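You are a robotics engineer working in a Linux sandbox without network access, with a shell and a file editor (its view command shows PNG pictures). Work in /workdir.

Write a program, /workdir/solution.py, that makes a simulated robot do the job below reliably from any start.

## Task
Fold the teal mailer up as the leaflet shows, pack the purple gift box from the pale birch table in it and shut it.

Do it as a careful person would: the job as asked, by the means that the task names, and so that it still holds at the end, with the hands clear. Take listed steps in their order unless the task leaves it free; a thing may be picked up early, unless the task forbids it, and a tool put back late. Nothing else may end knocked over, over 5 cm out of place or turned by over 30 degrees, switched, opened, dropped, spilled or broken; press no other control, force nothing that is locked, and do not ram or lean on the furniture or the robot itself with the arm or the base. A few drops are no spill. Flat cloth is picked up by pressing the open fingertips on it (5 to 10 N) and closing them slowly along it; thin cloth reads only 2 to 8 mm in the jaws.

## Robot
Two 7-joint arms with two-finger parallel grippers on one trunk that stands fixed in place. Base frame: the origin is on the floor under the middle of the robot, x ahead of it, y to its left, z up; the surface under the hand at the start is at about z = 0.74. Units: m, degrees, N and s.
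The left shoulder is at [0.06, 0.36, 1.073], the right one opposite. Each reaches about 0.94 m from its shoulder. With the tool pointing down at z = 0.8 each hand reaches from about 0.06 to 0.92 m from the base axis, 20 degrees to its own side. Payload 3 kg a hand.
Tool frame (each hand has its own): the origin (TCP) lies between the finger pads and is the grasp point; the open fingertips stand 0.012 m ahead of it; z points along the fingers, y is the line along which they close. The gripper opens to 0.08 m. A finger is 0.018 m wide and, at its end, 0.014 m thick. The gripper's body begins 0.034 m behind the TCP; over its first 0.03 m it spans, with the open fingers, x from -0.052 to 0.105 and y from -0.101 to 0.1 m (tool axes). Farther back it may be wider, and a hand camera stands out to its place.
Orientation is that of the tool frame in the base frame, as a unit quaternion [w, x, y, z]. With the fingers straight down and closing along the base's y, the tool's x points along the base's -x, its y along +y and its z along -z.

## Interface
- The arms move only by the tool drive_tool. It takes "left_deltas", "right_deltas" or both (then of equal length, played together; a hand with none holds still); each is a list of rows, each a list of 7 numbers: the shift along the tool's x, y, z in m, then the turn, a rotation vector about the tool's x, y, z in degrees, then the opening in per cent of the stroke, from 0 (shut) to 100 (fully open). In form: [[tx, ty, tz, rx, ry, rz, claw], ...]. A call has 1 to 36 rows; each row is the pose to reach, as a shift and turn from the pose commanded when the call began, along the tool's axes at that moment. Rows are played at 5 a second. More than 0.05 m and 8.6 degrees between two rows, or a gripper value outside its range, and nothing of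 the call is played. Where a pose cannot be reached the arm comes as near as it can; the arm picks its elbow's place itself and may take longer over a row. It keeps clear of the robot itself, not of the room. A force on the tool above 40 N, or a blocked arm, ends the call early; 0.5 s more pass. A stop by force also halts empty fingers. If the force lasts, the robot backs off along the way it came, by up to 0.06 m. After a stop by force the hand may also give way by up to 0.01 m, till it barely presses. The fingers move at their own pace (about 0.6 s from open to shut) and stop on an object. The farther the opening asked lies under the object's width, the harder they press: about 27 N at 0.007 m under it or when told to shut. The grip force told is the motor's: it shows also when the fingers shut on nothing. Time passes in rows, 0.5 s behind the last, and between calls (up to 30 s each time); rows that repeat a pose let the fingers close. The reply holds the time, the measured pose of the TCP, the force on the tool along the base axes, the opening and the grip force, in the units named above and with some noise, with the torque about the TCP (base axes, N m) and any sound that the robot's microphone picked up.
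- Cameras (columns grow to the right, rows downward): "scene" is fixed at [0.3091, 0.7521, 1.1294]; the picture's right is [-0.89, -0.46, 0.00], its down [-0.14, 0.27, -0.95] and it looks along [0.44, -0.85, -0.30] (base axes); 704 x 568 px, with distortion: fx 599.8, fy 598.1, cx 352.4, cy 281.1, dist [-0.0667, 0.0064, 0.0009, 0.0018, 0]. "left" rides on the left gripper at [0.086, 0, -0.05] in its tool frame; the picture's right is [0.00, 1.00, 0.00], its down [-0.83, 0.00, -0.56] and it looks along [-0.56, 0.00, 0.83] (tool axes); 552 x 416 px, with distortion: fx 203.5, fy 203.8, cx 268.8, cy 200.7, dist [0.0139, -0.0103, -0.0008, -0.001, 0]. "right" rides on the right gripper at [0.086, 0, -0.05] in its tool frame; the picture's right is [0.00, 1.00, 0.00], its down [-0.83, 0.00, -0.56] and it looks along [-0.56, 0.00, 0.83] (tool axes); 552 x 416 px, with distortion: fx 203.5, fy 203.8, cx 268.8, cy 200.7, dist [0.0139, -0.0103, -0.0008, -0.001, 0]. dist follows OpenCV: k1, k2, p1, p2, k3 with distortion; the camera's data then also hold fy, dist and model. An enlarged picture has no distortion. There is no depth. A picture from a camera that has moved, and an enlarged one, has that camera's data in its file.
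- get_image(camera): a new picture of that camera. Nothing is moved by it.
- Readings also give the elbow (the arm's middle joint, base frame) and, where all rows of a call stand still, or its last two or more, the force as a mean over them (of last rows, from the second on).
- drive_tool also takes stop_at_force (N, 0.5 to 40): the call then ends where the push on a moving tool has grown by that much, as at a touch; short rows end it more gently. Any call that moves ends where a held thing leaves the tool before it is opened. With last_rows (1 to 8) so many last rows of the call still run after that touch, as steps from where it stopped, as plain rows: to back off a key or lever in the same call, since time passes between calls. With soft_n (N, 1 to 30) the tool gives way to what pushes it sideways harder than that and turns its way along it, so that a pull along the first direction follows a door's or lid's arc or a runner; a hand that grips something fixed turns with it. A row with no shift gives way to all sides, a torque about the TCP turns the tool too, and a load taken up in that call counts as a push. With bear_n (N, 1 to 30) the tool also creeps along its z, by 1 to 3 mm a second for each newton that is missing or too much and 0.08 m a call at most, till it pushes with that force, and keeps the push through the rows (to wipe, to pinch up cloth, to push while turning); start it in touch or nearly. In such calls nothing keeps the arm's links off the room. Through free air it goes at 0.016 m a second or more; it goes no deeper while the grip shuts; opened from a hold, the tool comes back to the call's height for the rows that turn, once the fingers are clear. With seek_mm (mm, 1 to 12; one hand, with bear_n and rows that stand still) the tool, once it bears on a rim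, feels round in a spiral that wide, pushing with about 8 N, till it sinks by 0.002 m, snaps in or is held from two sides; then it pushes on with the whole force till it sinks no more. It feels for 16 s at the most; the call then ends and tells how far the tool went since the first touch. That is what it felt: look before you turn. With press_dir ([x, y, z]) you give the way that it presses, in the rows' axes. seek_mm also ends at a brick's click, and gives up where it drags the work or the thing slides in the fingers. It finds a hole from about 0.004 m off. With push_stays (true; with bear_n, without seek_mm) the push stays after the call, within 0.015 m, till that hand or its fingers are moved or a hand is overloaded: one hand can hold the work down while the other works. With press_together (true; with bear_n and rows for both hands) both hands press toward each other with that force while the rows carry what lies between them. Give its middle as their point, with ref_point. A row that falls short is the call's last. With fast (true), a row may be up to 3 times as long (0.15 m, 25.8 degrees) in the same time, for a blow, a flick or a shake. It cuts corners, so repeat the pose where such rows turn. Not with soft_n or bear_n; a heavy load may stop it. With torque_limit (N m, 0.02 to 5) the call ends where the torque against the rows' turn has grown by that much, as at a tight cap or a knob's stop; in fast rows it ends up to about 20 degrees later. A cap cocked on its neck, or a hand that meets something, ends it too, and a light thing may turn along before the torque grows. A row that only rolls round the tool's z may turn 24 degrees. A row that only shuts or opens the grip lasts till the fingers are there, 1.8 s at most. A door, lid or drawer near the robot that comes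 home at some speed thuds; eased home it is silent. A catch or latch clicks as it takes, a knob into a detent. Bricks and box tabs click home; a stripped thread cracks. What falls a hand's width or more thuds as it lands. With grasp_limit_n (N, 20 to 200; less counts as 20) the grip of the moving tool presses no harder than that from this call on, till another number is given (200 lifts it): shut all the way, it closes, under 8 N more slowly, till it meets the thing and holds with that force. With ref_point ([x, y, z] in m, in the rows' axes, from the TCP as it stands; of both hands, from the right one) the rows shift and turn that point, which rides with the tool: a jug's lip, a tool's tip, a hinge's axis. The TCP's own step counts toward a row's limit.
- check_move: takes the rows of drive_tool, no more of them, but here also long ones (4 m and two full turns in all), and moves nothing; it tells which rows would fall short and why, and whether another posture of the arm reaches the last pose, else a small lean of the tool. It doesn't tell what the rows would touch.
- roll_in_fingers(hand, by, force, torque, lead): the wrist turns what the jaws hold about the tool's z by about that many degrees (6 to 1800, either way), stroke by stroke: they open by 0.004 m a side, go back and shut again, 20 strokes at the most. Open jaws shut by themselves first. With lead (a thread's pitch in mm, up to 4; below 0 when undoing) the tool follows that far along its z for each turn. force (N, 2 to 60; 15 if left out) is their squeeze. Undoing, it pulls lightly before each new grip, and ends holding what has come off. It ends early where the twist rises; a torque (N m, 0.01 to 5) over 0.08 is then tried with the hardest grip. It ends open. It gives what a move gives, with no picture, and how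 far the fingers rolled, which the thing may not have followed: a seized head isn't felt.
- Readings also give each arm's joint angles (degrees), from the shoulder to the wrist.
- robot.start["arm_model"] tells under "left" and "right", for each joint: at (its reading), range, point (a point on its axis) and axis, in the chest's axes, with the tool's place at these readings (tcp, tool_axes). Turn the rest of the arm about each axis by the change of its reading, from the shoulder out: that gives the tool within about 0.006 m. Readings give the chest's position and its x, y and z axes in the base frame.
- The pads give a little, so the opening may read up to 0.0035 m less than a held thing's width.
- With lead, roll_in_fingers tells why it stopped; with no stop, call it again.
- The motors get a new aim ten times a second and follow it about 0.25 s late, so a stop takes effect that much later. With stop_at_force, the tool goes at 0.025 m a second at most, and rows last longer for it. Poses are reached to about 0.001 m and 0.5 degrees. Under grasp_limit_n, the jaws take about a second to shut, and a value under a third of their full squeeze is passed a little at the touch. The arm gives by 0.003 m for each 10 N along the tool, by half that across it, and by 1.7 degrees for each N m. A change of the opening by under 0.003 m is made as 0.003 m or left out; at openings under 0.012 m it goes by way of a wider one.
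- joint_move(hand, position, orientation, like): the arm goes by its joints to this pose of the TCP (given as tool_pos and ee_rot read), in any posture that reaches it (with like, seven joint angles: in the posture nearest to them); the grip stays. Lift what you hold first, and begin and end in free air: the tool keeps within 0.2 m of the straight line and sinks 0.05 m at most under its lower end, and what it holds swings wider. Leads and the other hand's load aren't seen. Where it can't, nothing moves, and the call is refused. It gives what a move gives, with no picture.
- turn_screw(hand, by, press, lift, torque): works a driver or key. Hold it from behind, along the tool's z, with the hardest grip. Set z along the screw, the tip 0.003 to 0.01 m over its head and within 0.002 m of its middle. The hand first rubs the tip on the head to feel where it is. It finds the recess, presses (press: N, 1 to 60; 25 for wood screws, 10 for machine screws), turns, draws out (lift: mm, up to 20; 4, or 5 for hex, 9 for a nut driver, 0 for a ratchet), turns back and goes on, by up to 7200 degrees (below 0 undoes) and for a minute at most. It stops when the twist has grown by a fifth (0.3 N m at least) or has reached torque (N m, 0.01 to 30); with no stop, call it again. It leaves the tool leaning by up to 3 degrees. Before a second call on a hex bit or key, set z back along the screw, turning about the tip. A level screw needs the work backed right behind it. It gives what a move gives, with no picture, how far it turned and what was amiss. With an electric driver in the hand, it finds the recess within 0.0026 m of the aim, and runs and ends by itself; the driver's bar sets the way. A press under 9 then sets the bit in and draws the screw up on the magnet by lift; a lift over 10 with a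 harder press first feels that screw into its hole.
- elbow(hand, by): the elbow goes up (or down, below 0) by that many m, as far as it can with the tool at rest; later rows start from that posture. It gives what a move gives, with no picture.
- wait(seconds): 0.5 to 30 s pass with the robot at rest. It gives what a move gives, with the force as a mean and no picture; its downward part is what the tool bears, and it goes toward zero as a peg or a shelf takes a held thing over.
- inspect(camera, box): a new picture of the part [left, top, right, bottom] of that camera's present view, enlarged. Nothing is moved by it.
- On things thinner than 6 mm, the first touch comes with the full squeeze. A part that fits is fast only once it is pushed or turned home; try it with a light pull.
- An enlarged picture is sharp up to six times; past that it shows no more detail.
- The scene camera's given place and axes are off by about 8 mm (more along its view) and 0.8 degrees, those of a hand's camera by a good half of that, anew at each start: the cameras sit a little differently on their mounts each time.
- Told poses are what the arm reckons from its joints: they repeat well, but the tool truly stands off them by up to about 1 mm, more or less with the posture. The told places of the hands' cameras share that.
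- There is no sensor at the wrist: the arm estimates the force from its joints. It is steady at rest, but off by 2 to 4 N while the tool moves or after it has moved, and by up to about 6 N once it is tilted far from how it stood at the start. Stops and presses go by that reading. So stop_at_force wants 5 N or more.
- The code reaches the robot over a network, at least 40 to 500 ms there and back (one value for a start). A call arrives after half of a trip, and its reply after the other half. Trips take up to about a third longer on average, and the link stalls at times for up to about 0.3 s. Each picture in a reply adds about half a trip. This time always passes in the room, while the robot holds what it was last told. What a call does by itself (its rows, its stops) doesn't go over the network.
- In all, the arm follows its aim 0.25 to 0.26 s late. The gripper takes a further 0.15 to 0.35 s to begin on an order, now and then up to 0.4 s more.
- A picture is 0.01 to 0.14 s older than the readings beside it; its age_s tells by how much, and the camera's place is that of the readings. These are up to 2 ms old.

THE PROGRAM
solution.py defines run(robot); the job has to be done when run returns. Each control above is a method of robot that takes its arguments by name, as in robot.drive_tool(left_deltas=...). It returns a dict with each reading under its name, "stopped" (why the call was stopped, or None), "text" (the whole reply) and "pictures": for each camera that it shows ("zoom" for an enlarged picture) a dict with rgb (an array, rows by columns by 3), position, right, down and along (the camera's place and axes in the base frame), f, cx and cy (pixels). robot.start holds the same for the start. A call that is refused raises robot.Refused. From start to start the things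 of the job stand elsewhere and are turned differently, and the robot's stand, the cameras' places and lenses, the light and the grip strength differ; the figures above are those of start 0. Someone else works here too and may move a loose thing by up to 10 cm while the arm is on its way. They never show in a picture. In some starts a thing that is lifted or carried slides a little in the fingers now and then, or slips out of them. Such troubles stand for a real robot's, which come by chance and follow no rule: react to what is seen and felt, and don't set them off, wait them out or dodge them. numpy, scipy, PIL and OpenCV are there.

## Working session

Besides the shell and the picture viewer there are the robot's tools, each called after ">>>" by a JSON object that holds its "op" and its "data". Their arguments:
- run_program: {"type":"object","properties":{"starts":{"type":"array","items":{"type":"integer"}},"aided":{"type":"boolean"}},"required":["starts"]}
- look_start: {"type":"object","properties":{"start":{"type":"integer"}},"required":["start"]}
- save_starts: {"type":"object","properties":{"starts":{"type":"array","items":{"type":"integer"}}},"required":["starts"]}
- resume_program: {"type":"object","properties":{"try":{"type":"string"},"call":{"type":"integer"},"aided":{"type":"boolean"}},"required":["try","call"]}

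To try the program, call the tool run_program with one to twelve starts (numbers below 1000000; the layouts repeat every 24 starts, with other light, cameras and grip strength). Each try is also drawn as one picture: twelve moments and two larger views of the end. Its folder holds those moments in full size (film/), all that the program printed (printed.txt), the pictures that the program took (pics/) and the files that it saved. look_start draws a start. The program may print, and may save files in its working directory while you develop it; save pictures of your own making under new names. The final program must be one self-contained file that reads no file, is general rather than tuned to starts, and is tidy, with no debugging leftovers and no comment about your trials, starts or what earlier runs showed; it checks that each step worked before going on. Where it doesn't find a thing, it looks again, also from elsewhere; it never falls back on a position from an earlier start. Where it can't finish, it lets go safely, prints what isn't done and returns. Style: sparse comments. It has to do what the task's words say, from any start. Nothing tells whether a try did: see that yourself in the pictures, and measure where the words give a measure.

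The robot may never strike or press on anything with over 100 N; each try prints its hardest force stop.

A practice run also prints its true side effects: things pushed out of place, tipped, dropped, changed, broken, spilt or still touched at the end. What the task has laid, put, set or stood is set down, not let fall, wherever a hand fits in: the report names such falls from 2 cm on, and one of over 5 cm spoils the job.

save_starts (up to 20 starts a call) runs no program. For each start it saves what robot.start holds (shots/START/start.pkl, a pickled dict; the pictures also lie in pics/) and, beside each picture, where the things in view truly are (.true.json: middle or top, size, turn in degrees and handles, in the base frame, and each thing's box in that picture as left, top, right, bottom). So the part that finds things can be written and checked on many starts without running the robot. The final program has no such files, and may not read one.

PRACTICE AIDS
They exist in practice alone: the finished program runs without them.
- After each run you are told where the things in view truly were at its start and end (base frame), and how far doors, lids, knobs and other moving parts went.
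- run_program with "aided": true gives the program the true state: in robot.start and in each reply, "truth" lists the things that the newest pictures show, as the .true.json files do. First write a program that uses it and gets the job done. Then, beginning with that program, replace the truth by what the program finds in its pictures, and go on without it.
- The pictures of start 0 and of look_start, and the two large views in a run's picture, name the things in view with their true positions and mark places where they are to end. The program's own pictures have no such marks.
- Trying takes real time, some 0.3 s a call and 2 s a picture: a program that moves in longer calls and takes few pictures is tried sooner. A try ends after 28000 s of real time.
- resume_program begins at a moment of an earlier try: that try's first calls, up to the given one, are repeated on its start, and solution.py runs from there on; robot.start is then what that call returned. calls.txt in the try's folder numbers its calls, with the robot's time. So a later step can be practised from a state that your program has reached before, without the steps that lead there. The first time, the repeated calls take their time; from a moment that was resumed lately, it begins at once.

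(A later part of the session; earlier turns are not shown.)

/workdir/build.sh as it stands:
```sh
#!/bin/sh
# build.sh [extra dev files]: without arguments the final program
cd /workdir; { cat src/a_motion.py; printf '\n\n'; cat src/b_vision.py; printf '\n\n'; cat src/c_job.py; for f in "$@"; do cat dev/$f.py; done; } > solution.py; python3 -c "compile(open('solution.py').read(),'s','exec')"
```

View /workdir/runs/094_start24/film.png

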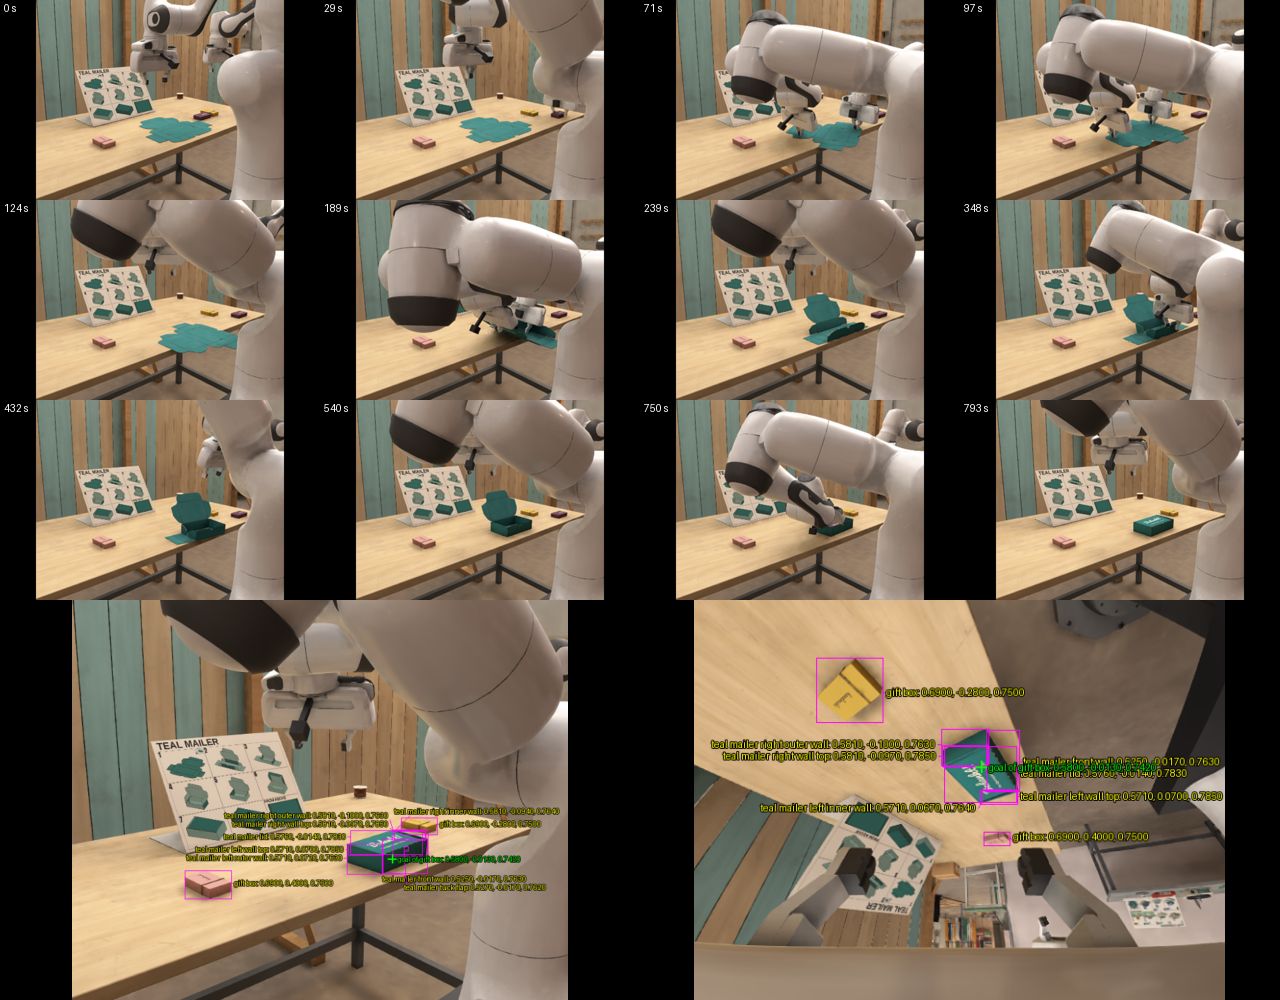

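```bash
cd /workdir; cat src/b_vision.py
```

```text
# The blank: each panel has its parent, a point and the direction of its crease, and its flat outline.
BASE_X, BASE_Y, WALL, CARD = 0.0857, 0.051, 0.0441, 0.002
LID_HINGE = vec(0, 0.0516, 0.0445)
LID_LENGTH, LID_X, WING, TUCK = 0.0995, 0.078, 0.035, 0.038
GIFT = vec(0.089, 0.051, 0.021)
UPRIGHT = 81


def mirrored(half):
    return half + [(-x, y) for x, y in half[::-1] if x]


def strip(start, end, start_width, end_width):
    return [(start, -start_width), (end, -end_width), (end, end_width), (start, start_width)]


def blank_panels():
    ear = [(0.0835, 0.0945), (0.1055, 0.093), (0.131, 0.078), (0.131, 0.0577), (0.1267, 0.0537), (0.0835, 0.0537)]
    wing = [(0.078, 0.0965), (0.087, 0.1), (0.095, 0.107), (0.102, 0.117), (0.113, 0.138), (0.113, 0.177), (0.078, 0.189)]
    notch = [(0.011 * cos(a), -0.096 + 0.011 * sin(a)) for a in (0, 45, 90)]
    corner = [(0.0488 + 0.024 * cos(a), 0.208 + 0.024 * sin(a)) for a in (0, 22.5, 45, 67.5, 90)]
    panels = {
        "base": (None, (0, 0), X, strip(-BASE_X, BASE_X, BASE_Y, BASE_Y)),
        "front": ("base", (0, -BASE_Y), -X, mirrored([(0.0845, -BASE_Y), (0.0845, -0.096)] + notch)),
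        "back": ("base", (0, BASE_Y), X, mirrored([(0.0845, BASE_Y), (0.0845, 0.0945)])),
        "lid": ("back", (0, 0.0945), X, mirrored([(LID_X, 0.0945), (LID_X, 0.194)])),
        "tuck": ("lid", (0, 0.194), X, mirrored([(0.0728, 0.194)] + corner)),
    }
    for side, name in HANDS.items():
        for part, parent, crease, outline in (
            ("front ear", "front", 0.0835, [(x, -y) for x, y in ear]),
            ("back ear", "back", 0.0835, ear),
            ("wing", "lid", LID_X, wing),
            ("outer", "base", BASE_X, strip(BASE_X, 0.1298, 0.052, 0.052)),
            ("top", name + " outer", 0.1298, strip(0.1298, 0.1345, 0.05, 0.049)),
            ("inner", name + " top", 0.1345, strip(0.1345, 0.1776, 0.049, 0.046)),
        ):
            panels[f"{name} {part}"] = parent, (side * crease, 0), -side * Y, [(side * x, y) for x, y in outline]
    return {name: (parent, vec(*point, CARD / 2), axis, np.c_[outline, np.full(len(outline), CARD / 2)])
            for name, (parent, point, axis, outline) in panels.items()}


PANELS = blank_panels()
CREASES = [name for name in PANELS if name != "base"]
PLACE = ["x", "y", "yaw"]
MOUNT = {hand: [f"{hand} camera {i}" for i in range(6)] for hand in HANDS.values()}


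def frame_of(state):
    return Frame(*(state[key] for key in PLACE))


def rodrigues(vector):
    return cv2.Rodrigues(np.radians(vector))[0]


def mailer_faces(state):
    """Each panel's outline and its half thickness, as a vector along its normal."""
    frame = frame_of(state)
    placed, faces = {None: (frame.axes, frame.origin)}, []
    for name, (parent, point, axis, outline) in PANELS.items():
        spin, shift = placed[parent]
        fold = rodrigues(axis * state.get(name, 0.0))
        spin, shift = placed[name] = spin @ fold, shift + spin @ (point - fold @ point)
        faces.append((outline @ spin.T + shift, spin[:, 2] * CARD / 2))
    return faces


def gift_faces(state):
    foot = vec((-1, -1, 0), (1, -1, 0), (1, 1, 0), (-1, 1, 0)) * GIFT / 2
    low = frame_of(state).point(foot)
    high = low + Z * GIFT[2]
    return [(high, 0 * Z)] + [(np.array([low[i - 1], low[i], high[i], high[i - 1]]), 0 * Z) for i in range(4)]


def corners_of(faces):
    return np.vstack([corners for corners, _ in faces])


def hand_parts(opening):
    """Corner points of the fingers and of the gripper's body, in the tool frame."""
    sections = ((0.012, -0.002, 0.017, 0.014), (0.014, -0.002, 0.03, -0.025), (0.014, 0, 0.05, -0.04))
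    finger = vec(*[(x * half, opening / 2 + y, z) for half, *ys, z in sections for x in (-1, 1) for y in ys])
    return finger, finger * vec(1, -1, 1), vec(*[(x, y, z) for x, z in ((-0.02, -0.03), (0.02, -0.06)) for y in (-0.2, 0.2)])


def tealness(rgb):
    red, green, blue = np.moveaxis(rgb, -1, 0)
    return (0.5 * (green + blue) - red) / (0.5 * (green + blue) + red + 16) - 0.06


def purpleness(rgb):
    red, green, blue = np.moveaxis(rgb, -1, 0)
    return (np.minimum(red, blue) - green) / (np.minimum(red, blue) + green + 16) - 0.03


def mailerness(rgb):
    """Teal, leaving open what lies behind the gift."""
    return np.where(purpleness(rgb) > 0, np.nan, tealness(rgb))


def birchness(rgb):
    return np.where(tealness(rgb) < -0.04, 1.3 * rgb[..., 1] - rgb[..., 2], np.nan)


def sample(image, pixels):
    pixels = np.float32(pixels)
    return cv2.remap(image, pixels[..., 0], pixels[..., 1], cv2.INTER_LINEAR, borderValue=[np.nan] * 3)


class View:
    """A hand camera's picture. A state may hold corrections to the camera's mount, in the tool's axes."""

    def __init__(self, picture, hand, pose):
        self.rgb = cv2.GaussianBlur(np.float32(picture["rgb"]), (0, 0), 0.7)
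        self.hand, self.tcp, self.tool = hand, pose[0], pose[1]
        self.centre = vec(*picture["position"])
        self.axes = vec(picture["right"], picture["down"], picture["along"])
        self.focal = vec(picture["f"], picture.get("fy", picture["f"]))
        self.middle = vec(picture["cx"], picture["cy"])
        self.lens = picture.get("dist", np.zeros(5))
        self.size = vec(*self.rgb.shape[1::-1])
        for part in hand_parts(pose[2]):
            hidden = cv2.convexHull(np.int32(self.project(self.tcp + part @ self.tool.T, {})))
            cv2.fillConvexPoly(self.rgb, hidden, [np.nan] * 3)

    def camera(self, state):
        error = vec(*(state.get(key, 0.0) for key in MOUNT[self.hand]))
        return self.centre + self.tool @ error[:3], self.axes @ rodrigues(self.tool @ error[3:]).T

    def project(self, points, state):
        centre, looking = self.camera(state)
        seen = (points - centre) @ looking.T
        x, y = np.moveaxis(np.clip(seen[..., :2] / np.maximum(seen[..., 2:], 1e-3), -1.7, 1.7), -1, 0)
        k1, k2, p1, p2, k3 = self.lens
        r2 = np.minimum(x * x + y * y, 3)
        radial = 1 + r2 * (k1 + r2 * (k2 + r2 * k3))
        bent = np.stack([x * radial + 2 * p1 * x * y + p2 * (r2 + 2 * x * x),
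                         y * radial + 2 * p2 * x * y + p1 * (r2 + 2 * y * y)], -1)
        return bent * self.focal + self.middle

    def outlines(self, faces, state):
        """The faces' corners on the side that the camera sees."""
        return [corners + half * np.sign(half @ (self.centre - corners[0])) for corners, half in faces]

    def paint(self, faces, state, scale=1.0):
        canvas = np.zeros(np.int32(self.size[::-1] * scale), np.uint8)
        outlines = self.outlines(faces, state)
        pixels = np.int32(((self.project(np.vstack(outlines), state) + 0.5) * scale - 0.5) * 16)
        for polygon in np.split(pixels, np.cumsum([len(o) for o in outlines[:-1]])):
            cv2.fillPoly(canvas, [polygon], 1, shift=4)
        return canvas


class Tracker:
    """Fits the outline of a thing to the pixels of its colour in some views."""

    COARSE = 0.25

    def __init__(self, faces, colour, views):
        self.faces, self.views = faces, views
        self.scores = [np.float32(colour(view.rgb)) for view in views]
        self.signs = [cv2.resize(np.nan_to_num(np.sign(score)), tuple(np.int32(view.size * self.COARSE)),
                                 interpolation=cv2.INTER_AREA)
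                      for score, view in zip(self.scores, views)]

    def overlap(self, state):
        faces = self.faces(state)
        return sum(float((view.paint(faces, state, self.COARSE) * signs).sum()) for view, signs in zip(self.views, self.signs))

    def cover(self, state):
        """The share of the thing's area that has its colour, apart from lettering."""
        faces = self.faces(state)
        seen = np.concatenate([cv2.morphologyEx(signs, cv2.MORPH_CLOSE, np.ones((5, 5)))[view.paint(faces, state, self.COARSE) > 0]
                               for view, signs in zip(self.views, self.signs)])
        return (seen > 0).sum() / max(np.count_nonzero(seen), 1)

    def search(self, state, steps):
        """Climb towards the best overlap, one value at a time, with shrinking steps."""
        best = self.overlap(state)
        for scale in (1, 1, 0.5, 0.25):
            for key, step in steps.items():
                for trial in [{**state, key: state[key] + step * scale * n} for n in (-1, 1, -2, 2)]:
                    score = self.overlap(trial)
                    if score > best + 1:
                        best, state = score, trial
        return state

    def _edges(self, view, score, state, reach):
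        """Points on the outline, with the way out of it and how far that way the colour ends."""
        faces = self.faces(state)
        outlines = view.outlines(faces, state)
        corners = np.vstack(outlines)
        pixels = view.project(corners, state)
        first, mixes, normals = 0, [], []
        for outline in outlines:
            index = first + np.arange(len(outline))
            first += len(outline)
            sense = np.sign(cv2.contourArea(np.float32(pixels[index]), True))
            for a, b in zip(index, np.roll(index, -1)):
                along = pixels[b] - pixels[a]
                count = int(norm(corners[b] - corners[a]) / 0.004) if norm(along) > 5 else 0
                for t in (np.arange(count) + 0.5) / max(count, 1):
                    mixes.append((a, b, t))
                    normals.append(sense * vec(along[1], -along[0]) / norm(along))
        if not mixes:
            return np.zeros((0, len(corners))), np.zeros((0, 2)), np.zeros((0, 2))
        (a, b, t), normals = np.array(mixes).T, np.array(normals)
        blend = np.zeros((len(t), len(corners)))
        blend[np.arange(len(t)), np.int32(a)], blend[np.arange(len(t)), np.int32(b)] = 1 - t, t
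        points = blend @ corners
        pixels = view.project(points, state)
        metre = view.focal[0] / np.maximum((points - view.centre) @ view.axes[2], 0.02)

        def across(image, offsets):
            return sample(image, pixels[:, None] + normals[:, None] * (offsets * metre[:, None])[..., None])

        canvas = np.float32(view.paint(faces, state))
        rim = (across(canvas, vec(0.0025, 0.004, 0.006)) < 0.5).all(1) & (across(canvas, vec(-0.002, -0.004)) > 0.5).all(1)
        # Card that is seen edge-on shows its brown flutes.
        edge_on = [(c, half) for c, half in faces
                   if abs(half @ (c[0] - view.centre)) < 0.08 * norm(half) * norm(c[0] - view.centre)]
        if edge_on:
            rim &= across(cv2.dilate(np.float32(view.paint(edge_on, state)), np.ones((9, 9))), vec(0))[:, 0] < 0.5
        offsets = np.linspace(-reach, reach, 41)
        values = across(score, offsets)
        rim &= np.isfinite(values).all(1)
        inside, outside = values[:, :-1], values[:, 1:]
        with np.errstate(invalid="ignore", divide="ignore"):
            ends = np.where((inside > 0) & (outside <= 0), offsets[:-1] + inside / (inside - outside) * reach / 20, np.inf)
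        gaps = ends[np.arange(len(ends)), np.abs(ends).argmin(1)]
        found = rim & np.isfinite(gaps)
        targets = pixels[found] + normals[found] * (gaps * metre)[found, None]
        return blend[found], normals[found] / metre[found, None], targets

    def refine(self, state, spreads):
        """Least squares on the outline; the spreads tell which values may change, and by about how much."""
        keys, spread = list(spreads), vec(*spreads.values())
        change = np.zeros(len(keys))

        def changed(by):
            return {**state, **{key: state.get(key, 0.0) + value for key, value in zip(keys, by * spread)}}

        for reach in (0.012, 0.008, 0.005, 0.003, 0.003):
            edges = [self._edges(view, score, changed(change), reach) for view, score in zip(self.views, self.scores)]

            def misses(by):
                trial = changed(by)
                faces = self.faces(trial)
                return np.concatenate([
                    ((view.project(blend @ np.vstack(view.outlines(faces, trial)), trial) - targets) * normals).sum(1)
                    for view, (blend, normals, targets) in zip(self.views, edges)]) / 0.002

            miss = misses(change)
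            slope = np.column_stack([(misses(change + 0.01 * unit) - miss) / 0.01 for unit in np.eye(len(keys))])
            step = np.zeros(len(keys))
            for _ in range(5):
                weight = 1 / (1 + ((miss + slope @ step) * 0.002 / (reach / 4)) ** 2)
                step = -np.linalg.solve(slope.T * weight @ slope + np.eye(len(keys)), slope.T * weight @ miss + change)
            change = change + step
        return changed(change)


def side_creases(hand):
    """The creases that an upright side wall holds at right angles."""
    return ["front", "back", *(f"{hand} {part}" for part in ("top", "inner", "front ear", "back ear"))]


def locked_creases(state):
    locked = [hand for hand in HANDS.values() if state[hand + " outer"] > UPRIGHT]
    return [crease for hand in locked for crease in side_creases(hand)]


def loose_creases(state, changed):
    """The creases that can be seen and may have moved."""
    fast = locked_creases(state) + ["front", "back"] * any(state[hand + " outer"] > 20 for hand in HANDS.values())
    return [crease for crease in CREASES if (crease in changed or crease == "lid" and state["back"] > 20) and crease not in fast]


def ear_angle(tracker, state, ear):
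    """A folded ear stands in front of teal card and hardly shows in the outline, but its cut edge is a thin line."""
    lines = [cv2.GaussianBlur(cv2.morphologyEx(np.float32(score > 0), cv2.MORPH_BLACKHAT, np.ones((9, 9))), (0, 0), 1.5)
             for score in tracker.scores]

    def strength(angle):
        corners = mailer_faces({**state, ear: angle})[list(PANELS).index(ear)][0]
        points = np.vstack([np.linspace(*corners[:2], 8)[3:], np.linspace(*corners[1:3], 10)])
        seen = [sample(image, view.project(points, state)[None]) for view, image in zip(tracker.views, lines)]
        return np.nansum(seen) / len(points)

    angle = max(np.arange(30.0, 121, 3), key=strength)
    return angle if strength(angle) > 0.35 else state[ear]


def fit_mailer(views, guesses, changed):
    """The state that fits best, starting from some guesses, and how well it fits."""
    tracker = Tracker(mailer_faces, mailerness, views)
    found = [tracker.search(guess, {"x": 0.006, "y": 0.006, "yaw": 3, **dict.fromkeys(loose_creases(guess, changed), 8)})
             for guess in guesses]
    best = max(({**state, **dict.fromkeys(locked_creases(state), 89.0)} for state in found), key=tracker.overlap)
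    loose, place = loose_creases(best, changed), {"x": 0.01, "y": 0.01, "yaw": 3}
    state = tracker.refine(best, {**place, **dict.fromkeys(loose, 6)})
    ears = {crease: ear_angle(tracker, state, crease) for crease in loose if "ear" in crease}
    if ears:
        state = tracker.refine({**state, **ears}, {**place, **{crease: 6 for crease in loose if crease not in ears}})
    return state, tracker.cover(state)


class Plan:
    """The table as seen from straight above, put together from some views."""

    CELL = 0.002
    XS, YS = np.arange(0.3, 1.05, CELL), np.arange(-0.65, 0.75, CELL)

    def __init__(self, views, state):
        self.points = np.stack([*np.meshgrid(self.XS, self.YS, indexing="ij"),
                                np.full((len(self.XS), len(self.YS)), TABLE)], -1)
        self.layers = np.array([sample(view.rgb, view.project(self.points, state)) for view in views])

    def share(self, test):
        """In which part of the views that show a place it passes a test."""
        with np.errstate(invalid="ignore"):
            return test(self.layers).sum(0) / np.maximum(np.isfinite(self.layers[..., 0]).sum(0), 1)

    def patches(self, mask, smallest):
        """The points of each connected patch, largest first."""
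        closed = cv2.morphologyEx(np.uint8(mask), cv2.MORPH_CLOSE, np.ones((5, 5)))
        count, labels, stats, _ = cv2.connectedComponentsWithStats(closed)
        areas = stats[:, cv2.CC_STAT_AREA] * self.CELL ** 2
        return [self.points[labels == i] for i in sorted(range(1, count), key=lambda i: -areas[i]) if areas[i] > smallest]

    def near_edge(self, behind):
        """A frame on the table's near edge, with x pointing onto the table."""
        birch = birchness(self.layers)
        columns = np.abs(self.YS - 0.05) < 0.35
        rise = (birch[:, 4:] - birch[:, :-4])[:, self.XS[2:-2] < behind][:, :, columns]
        rise = np.float32(np.nan_to_num(np.clip(rise, 0, 80)).mean(0))
        best = []
        for slope in np.arange(-0.15, 0.151, 0.005):
            rows = np.arange(len(rise))[:, None] + slope * self.YS[columns] / self.CELL
            score = np.nan_to_num(sample(rise, np.stack(np.broadcast_arrays(np.arange(rise.shape[1]), rows), -1))).mean(1)
            top = np.flatnonzero(score > 0.6 * score.max())
            top = top[np.abs(top - score.argmax()) < 4]
            best.append((score.max(), np.average(self.XS[2:][top], weights=score[top] + 1e-9), slope))
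        strength, x, slope = max(best)
        return Frame(x, 0, -np.degrees(np.arctan(slope))) if strength > 10 else None

    def room(self, edge):
        """A function that tells how far a point is from other things and from the table's far and side edges."""
        depth, along, _ = np.moveaxis(edge.local(self.points), -1, 0)
        near = (np.abs(depth - 0.1) < 0.08) & (np.abs(along) < 0.3)
        clear = cv2.dilate(np.uint8(self.share(lambda rgb: np.fmax(tealness(rgb), purpleness(rgb)) > 0) > 0), np.ones((7, 7))) > 0
        clear |= depth < 0.02
        for rgb in self.layers:
            birch, tint = birchness(rgb), rgb / (rgb.sum(-1, keepdims=True) + 1)
            usual = near & np.isfinite(birch)
            alike = np.linalg.norm(tint - np.median(tint[usual], 0), axis=-1) < 0.035
            clear |= alike & (birch > 0.62 * np.median(birch[usual])) | (rgb[..., 1] > 235) & (rgb[..., 2] > 160)
        clear = cv2.morphologyEx(np.uint8(clear), cv2.MORPH_CLOSE, np.ones((9, 9)))
        distance = cv2.distanceTransform(clear, cv2.DIST_L2, 5) * self.CELL
        return lambda point: distance[np.abs(self.XS - point[0]).argmin(), np.abs(self.YS - point[1]).argmin()]
```

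```bash
cd /workdir; ./build.sh; wc -l solution.py; grep -n "truth\|pickle\|open(\|log(" solution.py; python3 -m pyflakes solution.py 2>/dev/null; md5sum solution.py; cp solution.py dev/final_v1.py; ls runs | sed 's/.*start//' | sort -n | uniq | tr '\n' ' '
```

```text
1288 solution.py
6a640e2fb6f3d2dea7af0b9f4a1ee858  solution.py
0 1 2 3 4 5 6 7 8 9 10 11 12 13 14 15 16 17 18 19 20 21 22 23 24 25 26 27 28 29 30 31 32 33 34 35 36 37 38 39 40 41 42 
```

>>> {"op": "run_program", "data": {"starts": [100,101,102,103,104,105,106,107,108,109,110,111]}}

```text
start 100: the program ran to its end; ended at 736 s after 286 calls; force stops 0; side effects: none; picture: runs/095_start100/film.png
truly, at the start (base frame, m): teal mailer middle [0.682, 0.096, 0.741], turned -35.0 degrees; gift box middle [0.699, -0.107, 0.75], turned -55.0 degrees; teal mailer inside top [0.684, 0.1, 0.742], turned -35.0 degrees; teal mailer left lid wing middle [0.689, 0.271, 0.741], turned to 0.0 degrees (shut 90.0, open 0.0); teal mailer left back ear middle [0.636, 0.215, 0.741], turned to 0.0 degrees (shut 90.0, open 0.0); gift box middle [0.69, 0.4, 0.75], turned 5.0 degrees; teal mailer left wall top middle [0.573, 0.171, 0.741], turned to 0.0 degrees (shut 90.0, open 0.0); teal mailer left inner wall middle [0.553, 0.185, 0.741], turned to 0.0 degrees (shut 90.0, open 0.0); teal mailer left outer wall middle [0.593, 0.158, 0.741], turned to -0.0 degrees (shut 90.0, open 0.0); teal mailer lid middle [0.764, 0.216, 0.741], turned to -0.0 degrees (shut 90.0, open 0.0); teal mailer back wall middle [0.723, 0.156, 0.741], turned to -0.0 degrees (shut 90.0, open 0.0); teal mailer tuck flap middle [0.803, 0.272, 0.741], turned to -0.0 degrees (shut 90.0, open 0.0); teal mailer left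 front ear middle [0.555, 0.097, 0.741], turned to -0.0 degrees (shut 90.0, open 0.0); gift box middle [0.69, -0.28, 0.75], turned 3.0 degrees; teal mailer right lid wing middle [0.842, 0.165, 0.741], turned to 0.0 degrees (shut 90.0, open 0.0); teal mailer front wall middle [0.641, 0.036, 0.741], turned to 0.0 degrees (shut 90.0, open 0.0)
truly, at the end (base frame, m): teal mailer middle [0.582, -0.015, 0.741], turned -85.0 degrees; gift box middle [0.582, -0.016, 0.752], turned -85.0 degrees; teal mailer inside top [0.586, -0.014, 0.742], turned -85.0 degrees; teal mailer right wall top middle [0.59, -0.098, 0.785], turned to 88.6 degrees (shut 90.0, open 0.0); teal mailer left wall top middle [0.574, 0.069, 0.785], turned to 89.3 degrees (shut 90.0, open 0.0); teal mailer right outer wall middle [0.59, -0.1, 0.763], turned to 89.4 degrees (shut 90.0, open 0.0); teal mailer right lid wing middle [0.588, -0.091, 0.767], turned to 94.6 degrees (shut 90.0, open 0.0); teal mailer right inner wall middle [0.589, -0.095, 0.764], turned to 90.4 degrees (shut 90.0, open 0.0); teal mailer left outer wall middle [0.574, 0.071, 0.763], turned to 89.4 degrees (shut 90.0, open 0.0); gift box middle [0.69, -0.28, 0.75], turned 3.0 degrees; teal mailer left inner wall middle [0.575, 0.066, 0.764], turned to 89.8 degrees (shut 90.0, open 0.0); teal mailer left lid wing middle [0.574, 0.059, 0.768], turned to 103.2 degrees (shut 90.0, open 0.0); teal mailer lid middle [0.582, -0.015, 0.783], turned to 91.5 degrees (shut 90.0, open 0.0); teal mailer front wall middle [0.531, -0.019, 0.763], turned to 89.4 degrees (shut 90.0, open 0.0); teal mailer tuck flap middle [0.533, -0.019, 0.762], turned to 87.9 degrees (shut 90.0, open 0.0); gift box middle [0.69, 0.4, 0.75], turned 5.0 degrees
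truly, parts that move: teal mailer left lid wing turns from 90 (shut) to 0 (open) degrees: 0 at the start, -11.1 to 172 on the way, 103.2 at the end; teal mailer left back ear turns from 90 (shut) to 0 (open) degrees: 0 at the start, 0 to 141.9 on the way, 89.4 at the end; teal mailer left wall top turns from 90 (shut) to 0 (open) degrees: 0 at the start, -0.2 to 99.3 on the way, 89.3 at the end; teal mailer left inner wall turns from 90 (shut) to 0 (open) degrees: 0 at the start, 0 to 98.4 on the way, 89.8 at the end; teal mailer left outer wall turns from 90 (shut) to 0 (open) degrees: -0 at the start, -0 to 90.6 on the way, 89.4 at the end; teal mailer lid turns from 90 (shut) to 0 (open) degrees: -0 at the start, -79.9 to 91.5 on the way, 91.5 at the end; teal mailer back wall turns from 90 (shut) to 0 (open) degrees: -0 at the start, -0.1 to 135.7 on the way, 90.9 at the end; teal mailer tuck flap turns from 90 (shut) to 0 (open) degrees: -0 at the start, -0 to 126.4 on the way, 87.9 at the end
Done: the mailer is folded, packed and shut.

start 101: the program ran to its end; ended at 767 s after 294 calls; force stops 0; side effects: none; picture: runs/095_start101/film.png
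truly, at the start (base frame, m): teal mailer middle [0.633, 0.043, 0.741], turned -97.0 degrees; gift box middle [0.748, -0.186, 0.75], turned 98.0 degrees; teal mailer inside top [0.637, 0.043, 0.742], turned -97.0 degrees; gift box middle [0.69, 0.35, 0.75], turned 5.0 degrees; teal mailer left inner wall middle [0.654, 0.198, 0.741], turned to 0.0 degrees (shut 90.0, open 0.0); teal mailer left wall top middle [0.65, 0.174, 0.741], turned to 0.0 degrees (shut 90.0, open 0.0); teal mailer left outer wall middle [0.647, 0.15, 0.741], turned to -0.0 degrees (shut 90.0, open 0.0); teal mailer left front ear middle [0.576, 0.157, 0.741], turned to -0.0 degrees (shut 90.0, open 0.0); teal mailer left back ear middle [0.718, 0.138, 0.741], turned to 0.0 degrees (shut 90.0, open 0.0); teal mailer right inner wall middle [0.613, -0.111, 0.741], turned to 0.0 degrees (shut 90.0, open 0.0); gift box middle [0.69, -0.33, 0.75], turned 3.0 degrees; teal mailer right front ear middle [0.549, -0.052, 0.741], turned to -0.0 degrees (shut 90.0, open 0.0); teal mailer right wall top middle [0.616, -0.088, 0.741], turned to 0.0 degrees (shut 90.0, open 0.0); teal mailer left lid wing middle [0.791, 0.116, 0.741], turned to 0.0 degrees (shut 90.0, open 0.0); teal mailer right outer wall middle [0.619, -0.064, 0.741], turned to -0.0 degrees (shut 90.0, open 0.0); teal mailer front wall middle [0.561, 0.053, 0.741], turned to 0.0 degrees (shut 90.0, open 0.0)
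truly, at the end (base frame, m): teal mailer middle [0.579, -0.012, 0.741], turned -86.0 degrees; gift box middle [0.58, -0.014, 0.752], turned 94.0 degrees; teal mailer inside top [0.583, -0.012, 0.742], turned -86.0 degrees; teal mailer right wall top middle [0.585, -0.096, 0.785], turned to 87.5 degrees (shut 90.0, open 0.0); teal mailer left wall top middle [0.574, 0.071, 0.785], turned to 88.8 degrees (shut 90.0, open 0.0); teal mailer right outer wall middle [0.585, -0.098, 0.763], turned to 89.4 degrees (shut 90.0, open 0.0); teal mailer right lid wing middle [0.583, -0.089, 0.767], turned to 93.3 degrees (shut 90.0, open 0.0); teal mailer right inner wall middle [0.584, -0.093, 0.764], turned to 91.5 degrees (shut 90.0, open 0.0); teal mailer left outer wall middle [0.573, 0.073, 0.763], turned to 89.4 degrees (shut 90.0, open 0.0); teal mailer left inner wall middle [0.574, 0.068, 0.764], turned to 90.2 degrees (shut 90.0, open 0.0); teal mailer left lid wing middle [0.573, 0.061, 0.768], turned to 103.3 degrees (shut 90.0, open 0.0); gift box middle [0.69, -0.33, 0.75], turned 3.0 degrees; gift box middle [0.69, 0.35, 0.75], turned 5.0 degrees; teal mailer lid middle [0.579, -0.012, 0.783], turned to 91.1 degrees (shut 90.0, open 0.0); teal mailer front wall middle [0.528, -0.016, 0.763], turned to 89.3 degrees (shut 90.0, open 0.0); teal mailer tuck flap middle [0.53, -0.016, 0.762], turned to 88.3 degrees (shut 90.0, open 0.0)
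truly, parts that move: teal mailer left inner wall turns from 90 (shut) to 0 (open) degrees: 0 at the start, 0 to 106.7 on the way, 90.2 at the end; teal mailer left wall top turns from 90 (shut) to 0 (open) degrees: 0 at the start, -0.2 to 98.9 on the way, 88.8 at the end; teal mailer left outer wall turns from 90 (shut) to 0 (open) degrees: -0 at the start, -0 to 90.5 on the way, 89.4 at the end; teal mailer left front ear turns from 90 (shut) to 0 (open) degrees: -0 at the start, -8.8 to 142.3 on the way, 89.4 at the end; teal mailer left back ear turns from 90 (shut) to 0 (open) degrees: 0 at the start, 0 to 144.2 on the way, 89.4 at the end; teal mailer right inner wall turns from 90 (shut) to 0 (open) degrees: 0 at the start, 0 to 112.8 on the way, 91.5 at the end; teal mailer right front ear turns from 90 (shut) to 0 (open) degrees: -0 at the start, -8.8 to 142.4 on the way, 89.4 at the end; teal mailer right wall top turns from 90 (shut) to 0 (open) degrees: 0 at the start, -0.2 to 87.8 on the way, 87.5 at the end
Done: the mailer is folded, packed and shut.

start 102: the program ran to its end; ended at 718 s after 281 calls; force stops 0; side effects: none; picture: runs/095_start102/film.png
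truly, at the start (base frame, m): teal mailer middle [0.649, 0.255, 0.741], turned 0.0 degrees; gift box middle [0.568, -0.061, 0.75], turned -17.0 degrees; teal mailer inside top [0.649, 0.259, 0.742], turned 0.0 degrees; teal mailer left inner wall middle [0.493, 0.256, 0.741], turned to -0.0 degrees (shut 90.0, open 0.0); teal mailer left back ear middle [0.545, 0.327, 0.741], turned to 0.0 degrees (shut 90.0, open 0.0); teal mailer left wall top middle [0.517, 0.255, 0.741], turned to -0.0 degrees (shut 90.0, open 0.0); teal mailer left outer wall middle [0.541, 0.255, 0.741], turned to -0.0 degrees (shut 90.0, open 0.0); teal mailer left lid wing middle [0.557, 0.403, 0.741], turned to 0.0 degrees (shut 90.0, open 0.0); teal mailer left front ear middle [0.544, 0.184, 0.741], turned to -0.0 degrees (shut 90.0, open 0.0); gift box middle [0.69, -0.13, 0.75], turned 3.0 degrees; teal mailer back wall middle [0.65, 0.328, 0.741], turned to -0.0 degrees (shut 90.0, open 0.0); teal mailer lid middle [0.65, 0.4, 0.741], turned to -0.0 degrees (shut 90.0, open 0.0); teal mailer tuck flap middle [0.65, 0.469, 0.741], turned to -0.0 degrees (shut 90.0, open 0.0); teal mailer front wall middle [0.649, 0.182, 0.741], turned to 0.0 degrees (shut 90.0, open 0.0); teal mailer right lid wing middle [0.743, 0.402, 0.741], turned to 0.0 degrees (shut 90.0, open 0.0); teal mailer right back ear middle [0.755, 0.326, 0.741], turned to 0.0 degrees (shut 90.0, open 0.0)
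truly, at the end (base frame, m): teal mailer middle [0.579, 0.016, 0.741], turned -86.0 degrees; gift box middle [0.58, 0.014, 0.752], turned -86.0 degrees; teal mailer inside top [0.583, 0.016, 0.742], turned -86.0 degrees; teal mailer right wall top middle [0.584, -0.067, 0.785], turned to 88.7 degrees (shut 90.0, open 0.0); teal mailer left wall top middle [0.573, 0.1, 0.785], turned to 89.0 degrees (shut 90.0, open 0.0); teal mailer right outer wall middle [0.585, -0.07, 0.763], turned to 89.4 degrees (shut 90.0, open 0.0); teal mailer right lid wing middle [0.582, -0.06, 0.767], turned to 94.0 degrees (shut 90.0, open 0.0); teal mailer right inner wall middle [0.584, -0.064, 0.764], turned to 90.4 degrees (shut 90.0, open 0.0); teal mailer left outer wall middle [0.573, 0.102, 0.763], turned to 89.4 degrees (shut 90.0, open 0.0); teal mailer left inner wall middle [0.573, 0.097, 0.764], turned to 90.0 degrees (shut 90.0, open 0.0); teal mailer left lid wing middle [0.572, 0.09, 0.768], turned to 103.2 degrees (shut 90.0, open 0.0); gift box middle [0.69, -0.131, 0.75], turned 4.0 degrees; teal mailer lid middle [0.579, 0.016, 0.783], turned to 91.2 degrees (shut 90.0, open 0.0); teal mailer front wall middle [0.528, 0.013, 0.763], turned to 89.4 degrees (shut 90.0, open 0.0); teal mailer tuck flap middle [0.53, 0.013, 0.762], turned to 88.2 degrees (shut 90.0, open 0.0); teal mailer back wall middle [0.629, 0.02, 0.763], turned to 91.1 degrees (shut 90.0, open 0.0)
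truly, parts that move: teal mailer left inner wall turns from 90 (shut) to 0 (open) degrees: -0 at the start, -0 to 106.3 on the way, 90 at the end; teal mailer left back ear turns from 90 (shut) to 0 (open) degrees: 0 at the start, 0 to 142.6 on the way, 89.4 at the end; teal mailer left wall top turns from 90 (shut) to 0 (open) degrees: -0 at the start, -0.2 to 100.3 on the way, 89 at the end; teal mailer left outer wall turns from 90 (shut) to 0 (open) degrees: -0 at the start, -0.1 to 90.5 on the way, 89.4 at the end; teal mailer left lid wing turns from 90 (shut) to 0 (open) degrees: 0 at the start, -11.5 to 172 on the way, 103.2 at the end; teal mailer left front ear turns from 90 (shut) to 0 (open) degrees: -0 at the start, -10.3 to 142.2 on the way, 89.4 at the end; teal mailer back wall turns from 90 (shut) to 0 (open) degrees: -0 at the start, -0 to 136.2 on the way, 91.1 at the end; teal mailer lid turns from 90 (shut) to 0 (open) degrees: -0 at the start, -79.6 to 91.2 on the way, 91.2 at the end
Done: the mailer is folded, packed and shut.

start 103: the program ran to its end; ended at 727 s after 290 calls; force stops 0; side effects: none; picture: runs/095_start103/film.png
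truly, at the start (base frame, m): teal mailer middle [0.675, 0.104, 0.741], turned -57.0 degrees; gift box middle [0.599, -0.23, 0.75], turned -176.0 degrees; teal mailer inside top [0.678, 0.106, 0.742], turned -57.0 degrees; teal mailer left inner wall middle [0.589, 0.234, 0.741], turned to 0.0 degrees (shut 90.0, open 0.0); teal mailer left wall top middle [0.602, 0.214, 0.741], turned to 0.0 degrees (shut 90.0, open 0.0); teal mailer left front ear middle [0.558, 0.152, 0.741], turned to -0.0 degrees (shut 90.0, open 0.0); teal mailer left outer wall middle [0.616, 0.194, 0.741], turned to -0.0 degrees (shut 90.0, open 0.0); gift box middle [0.74, -0.33, 0.75], turned 3.0 degrees; teal mailer left back ear middle [0.677, 0.231, 0.741], turned to 0.0 degrees (shut 90.0, open 0.0); teal mailer front wall middle [0.614, 0.064, 0.741], turned to 0.0 degrees (shut 90.0, open 0.0); teal mailer left lid wing middle [0.747, 0.263, 0.741], turned to 0.0 degrees (shut 90.0, open 0.0); gift box middle [0.74, 0.35, 0.75], turned 5.0 degrees; teal mailer right front ear middle [0.673, -0.023, 0.741], turned to -0.0 degrees (shut 90.0, open 0.0); teal mailer back wall middle [0.736, 0.144, 0.741], turned to -0.0 degrees (shut 90.0, open 0.0); teal mailer right inner wall middle [0.76, -0.027, 0.741], turned to 0.0 degrees (shut 90.0, open 0.0); teal mailer right wall top middle [0.747, -0.007, 0.741], turned to 0.0 degrees (shut 90.0, open 0.0)
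truly, at the end (base frame, m): teal mailer middle [0.629, -0.013, 0.741], turned -88.0 degrees; gift box middle [0.629, -0.014, 0.752], turned -88.0 degrees; teal mailer inside top [0.633, -0.013, 0.742], turned -88.0 degrees; teal mailer right wall top middle [0.632, -0.097, 0.785], turned to 87.4 degrees (shut 90.0, open 0.0); teal mailer left wall top middle [0.626, 0.07, 0.785], turned to 89.2 degrees (shut 90.0, open 0.0); teal mailer right front ear middle [0.603, -0.098, 0.762], turned to 89.4 degrees (shut 90.0, open 0.0); teal mailer right outer wall middle [0.633, -0.099, 0.763], turned to 89.4 degrees (shut 90.0, open 0.0); teal mailer right lid wing middle [0.631, -0.09, 0.767], turned to 94.3 degrees (shut 90.0, open 0.0); teal mailer right inner wall middle [0.632, -0.094, 0.764], turned to 91.6 degrees (shut 90.0, open 0.0); teal mailer left outer wall middle [0.626, 0.073, 0.763], turned to 89.4 degrees (shut 90.0, open 0.0); teal mailer left inner wall middle [0.626, 0.067, 0.764], turned to 89.8 degrees (shut 90.0, open 0.0); teal mailer left lid wing middle [0.625, 0.06, 0.768], turned to 103.2 degrees (shut 90.0, open 0.0); gift box middle [0.74, -0.33, 0.75], turned 3.0 degrees; gift box middle [0.74, 0.35, 0.75], turned 5.0 degrees; teal mailer lid middle [0.63, -0.013, 0.783], turned to 91.5 degrees (shut 90.0, open 0.0); teal mailer front wall middle [0.578, -0.015, 0.763], turned to 89.4 degrees (shut 90.0, open 0.0)
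truly, parts that move: teal mailer left inner wall turns from 90 (shut) to 0 (open) degrees: 0 at the start, 0 to 106.2 on the way, 89.8 at the end; teal mailer left wall top turns from 90 (shut) to 0 (open) degrees: 0 at the start, -0.1 to 97.9 on the way, 89.2 at the end; teal mailer left front ear turns from 90 (shut) to 0 (open) degrees: -0 at the start, -8.9 to 142.2 on the way, 89.4 at the end; teal mailer left outer wall turns from 90 (shut) to 0 (open) degrees: -0 at the start, -0 to 90.5 on the way, 89.4 at the end; teal mailer left back ear turns from 90 (shut) to 0 (open) degrees: 0 at the start, 0 to 141 on the way, 89.4 at the end; teal mailer front wall turns from 90 (shut) to 0 (open) degrees: 0 at the start, 0 to 141.7 on the way, 89.4 at the end; teal mailer left lid wing turns from 90 (shut) to 0 (open) degrees: 0 at the start, -10.2 to 172 on the way, 103.2 at the end; teal mailer right front ear turns from 90 (shut) to 0 (open) degrees: -0 at the start, -8.9 to 147.2 on the way, 89.4 at the end
Done: the mailer is folded, packed and shut.

start 104: the program ran to its end; ended at 749 s after 292 calls; force stops 0; side effects: none; picture: runs/095_start104/film.png
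truly, at the start (base frame, m): teal mailer middle [0.774, 0.164, 0.741], turned 63.0 degrees; gift box middle [0.809, -0.132, 0.75], turned -174.0 degrees; teal mailer inside top [0.77, 0.166, 0.742], turned 63.0 degrees; teal mailer tuck flap middle [0.583, 0.261, 0.741], turned to -0.0 degrees (shut 90.0, open 0.0); teal mailer lid middle [0.645, 0.229, 0.741], turned to -0.0 degrees (shut 90.0, open 0.0); teal mailer right lid wing middle [0.685, 0.314, 0.741], turned to 0.0 degrees (shut 90.0, open 0.0); teal mailer back wall middle [0.709, 0.197, 0.741], turned to -0.0 degrees (shut 90.0, open 0.0); teal mailer right back ear middle [0.758, 0.29, 0.741], turned to 0.0 degrees (shut 90.0, open 0.0); teal mailer left lid wing middle [0.6, 0.147, 0.741], turned to 0.0 degrees (shut 90.0, open 0.0); teal mailer left inner wall middle [0.703, 0.025, 0.741], turned to 0.0 degrees (shut 90.0, open 0.0); teal mailer left wall top middle [0.714, 0.046, 0.741], turned to 0.0 degrees (shut 90.0, open 0.0); teal mailer left back ear middle [0.662, 0.102, 0.741], turned to 0.0 degrees (shut 90.0, open 0.0); teal mailer left outer wall middle [0.725, 0.068, 0.741], turned to -0.0 degrees (shut 90.0, open 0.0); teal mailer right outer wall middle [0.823, 0.26, 0.741], turned to -0.0 degrees (shut 90.0, open 0.0); teal mailer right wall top middle [0.834, 0.282, 0.741], turned to -0.0 degrees (shut 90.0, open 0.0); teal mailer left front ear middle [0.79, 0.038, 0.741], turned to -0.0 degrees (shut 90.0, open 0.0)
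truly, at the end (base frame, m): teal mailer middle [0.671, -0.011, 0.741], turned -86.0 degrees; gift box middle [0.672, -0.011, 0.752], turned -86.0 degrees; teal mailer inside top [0.675, -0.011, 0.742], turned -86.0 degrees; teal mailer right wall top middle [0.677, -0.095, 0.785], turned to 87.3 degrees (shut 90.0, open 0.0); teal mailer left wall top middle [0.666, 0.073, 0.785], turned to 88.3 degrees (shut 90.0, open 0.0); teal mailer right outer wall middle [0.677, -0.097, 0.763], turned to 89.4 degrees (shut 90.0, open 0.0); teal mailer right lid wing middle [0.675, -0.087, 0.767], turned to 94.7 degrees (shut 90.0, open 0.0); teal mailer right inner wall middle [0.677, -0.092, 0.764], turned to 91.8 degrees (shut 90.0, open 0.0); teal mailer left outer wall middle [0.665, 0.075, 0.763], turned to 89.4 degrees (shut 90.0, open 0.0); teal mailer left inner wall middle [0.666, 0.07, 0.764], turned to 90.7 degrees (shut 90.0, open 0.0); teal mailer left lid wing middle [0.665, 0.063, 0.768], turned to 103.3 degrees (shut 90.0, open 0.0); gift box middle [0.84, -0.23, 0.75], turned 3.0 degrees; teal mailer lid middle [0.672, -0.011, 0.783], turned to 91.2 degrees (shut 90.0, open 0.0); teal mailer front wall middle [0.62, -0.015, 0.763], turned to 89.4 degrees (shut 90.0, open 0.0); teal mailer tuck flap middle [0.622, -0.015, 0.762], turned to 88.2 degrees (shut 90.0, open 0.0); teal mailer back wall middle [0.722, -0.008, 0.763], turned to 91.2 degrees (shut 90.0, open 0.0)
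truly, parts that move: teal mailer tuck flap turns from 90 (shut) to 0 (open) degrees: -0 at the start, -0 to 127.4 on the way, 88.2 at the end; teal mailer lid turns from 90 (shut) to 0 (open) degrees: -0 at the start, -79.4 to 91.2 on the way, 91.2 at the end; teal mailer right lid wing turns from 90 (shut) to 0 (open) degrees: 0 at the start, 0 to 172 on the way, 94.7 at the end; teal mailer back wall turns from 90 (shut) to 0 (open) degrees: -0 at the start, -0.1 to 135.2 on the way, 91.2 at the end; teal mailer right back ear turns from 90 (shut) to 0 (open) degrees: 0 at the start, 0 to 142.5 on the way, 89.4 at the end; teal mailer left lid wing turns from 90 (shut) to 0 (open) degrees: 0 at the start, -10.8 to 172 on the way, 103.3 at the end; teal mailer left inner wall turns from 90 (shut) to 0 (open) degrees: 0 at the start, 0 to 106.1 on the way, 90.7 at the end; teal mailer left wall top turns from 90 (shut) to 0 (open) degrees: 0 at the start, -0.1 to 99.5 on the way, 88.3 at the end
Done: the mailer is folded, packed and shut.

start 105: the program ran to its end; ended at 791 s after 290 calls; force stops 0; side effects: none; picture: runs/095_start105/film.png
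truly, at the start (base frame, m): teal mailer middle [0.706, 0.19, 0.741], turned 34.0 degrees; gift box middle [0.635, -0.076, 0.75], turned -76.0 degrees; teal mailer inside top [0.703, 0.193, 0.742], turned 34.0 degrees; teal mailer tuck flap middle [0.587, 0.367, 0.741], turned to -0.0 degrees (shut 90.0, open 0.0); teal mailer lid middle [0.625, 0.31, 0.741], turned to -0.0 degrees (shut 90.0, open 0.0); teal mailer left lid wing middle [0.546, 0.26, 0.741], turned to 0.0 degrees (shut 90.0, open 0.0); teal mailer right lid wing middle [0.701, 0.364, 0.741], turned to 0.0 degrees (shut 90.0, open 0.0); teal mailer back wall middle [0.665, 0.251, 0.741], turned to -0.0 degrees (shut 90.0, open 0.0); teal mailer left back ear middle [0.579, 0.191, 0.741], turned to 0.0 degrees (shut 90.0, open 0.0); teal mailer right back ear middle [0.753, 0.308, 0.741], turned to 0.0 degrees (shut 90.0, open 0.0); gift box middle [0.74, 0.5, 0.75], turned 5.0 degrees; teal mailer left inner wall middle [0.576, 0.103, 0.741], turned to 0.0 degrees (shut 90.0, open 0.0); teal mailer left wall top middle [0.596, 0.116, 0.741], turned to 0.0 degrees (shut 90.0, open 0.0); teal mailer left front ear middle [0.658, 0.072, 0.741], turned to -0.0 degrees (shut 90.0, open 0.0); teal mailer left outer wall middle [0.616, 0.13, 0.741], turned to -0.0 degrees (shut 90.0, open 0.0); teal mailer right outer wall middle [0.795, 0.25, 0.741], turned to -0.0 degrees (shut 90.0, open 0.0)
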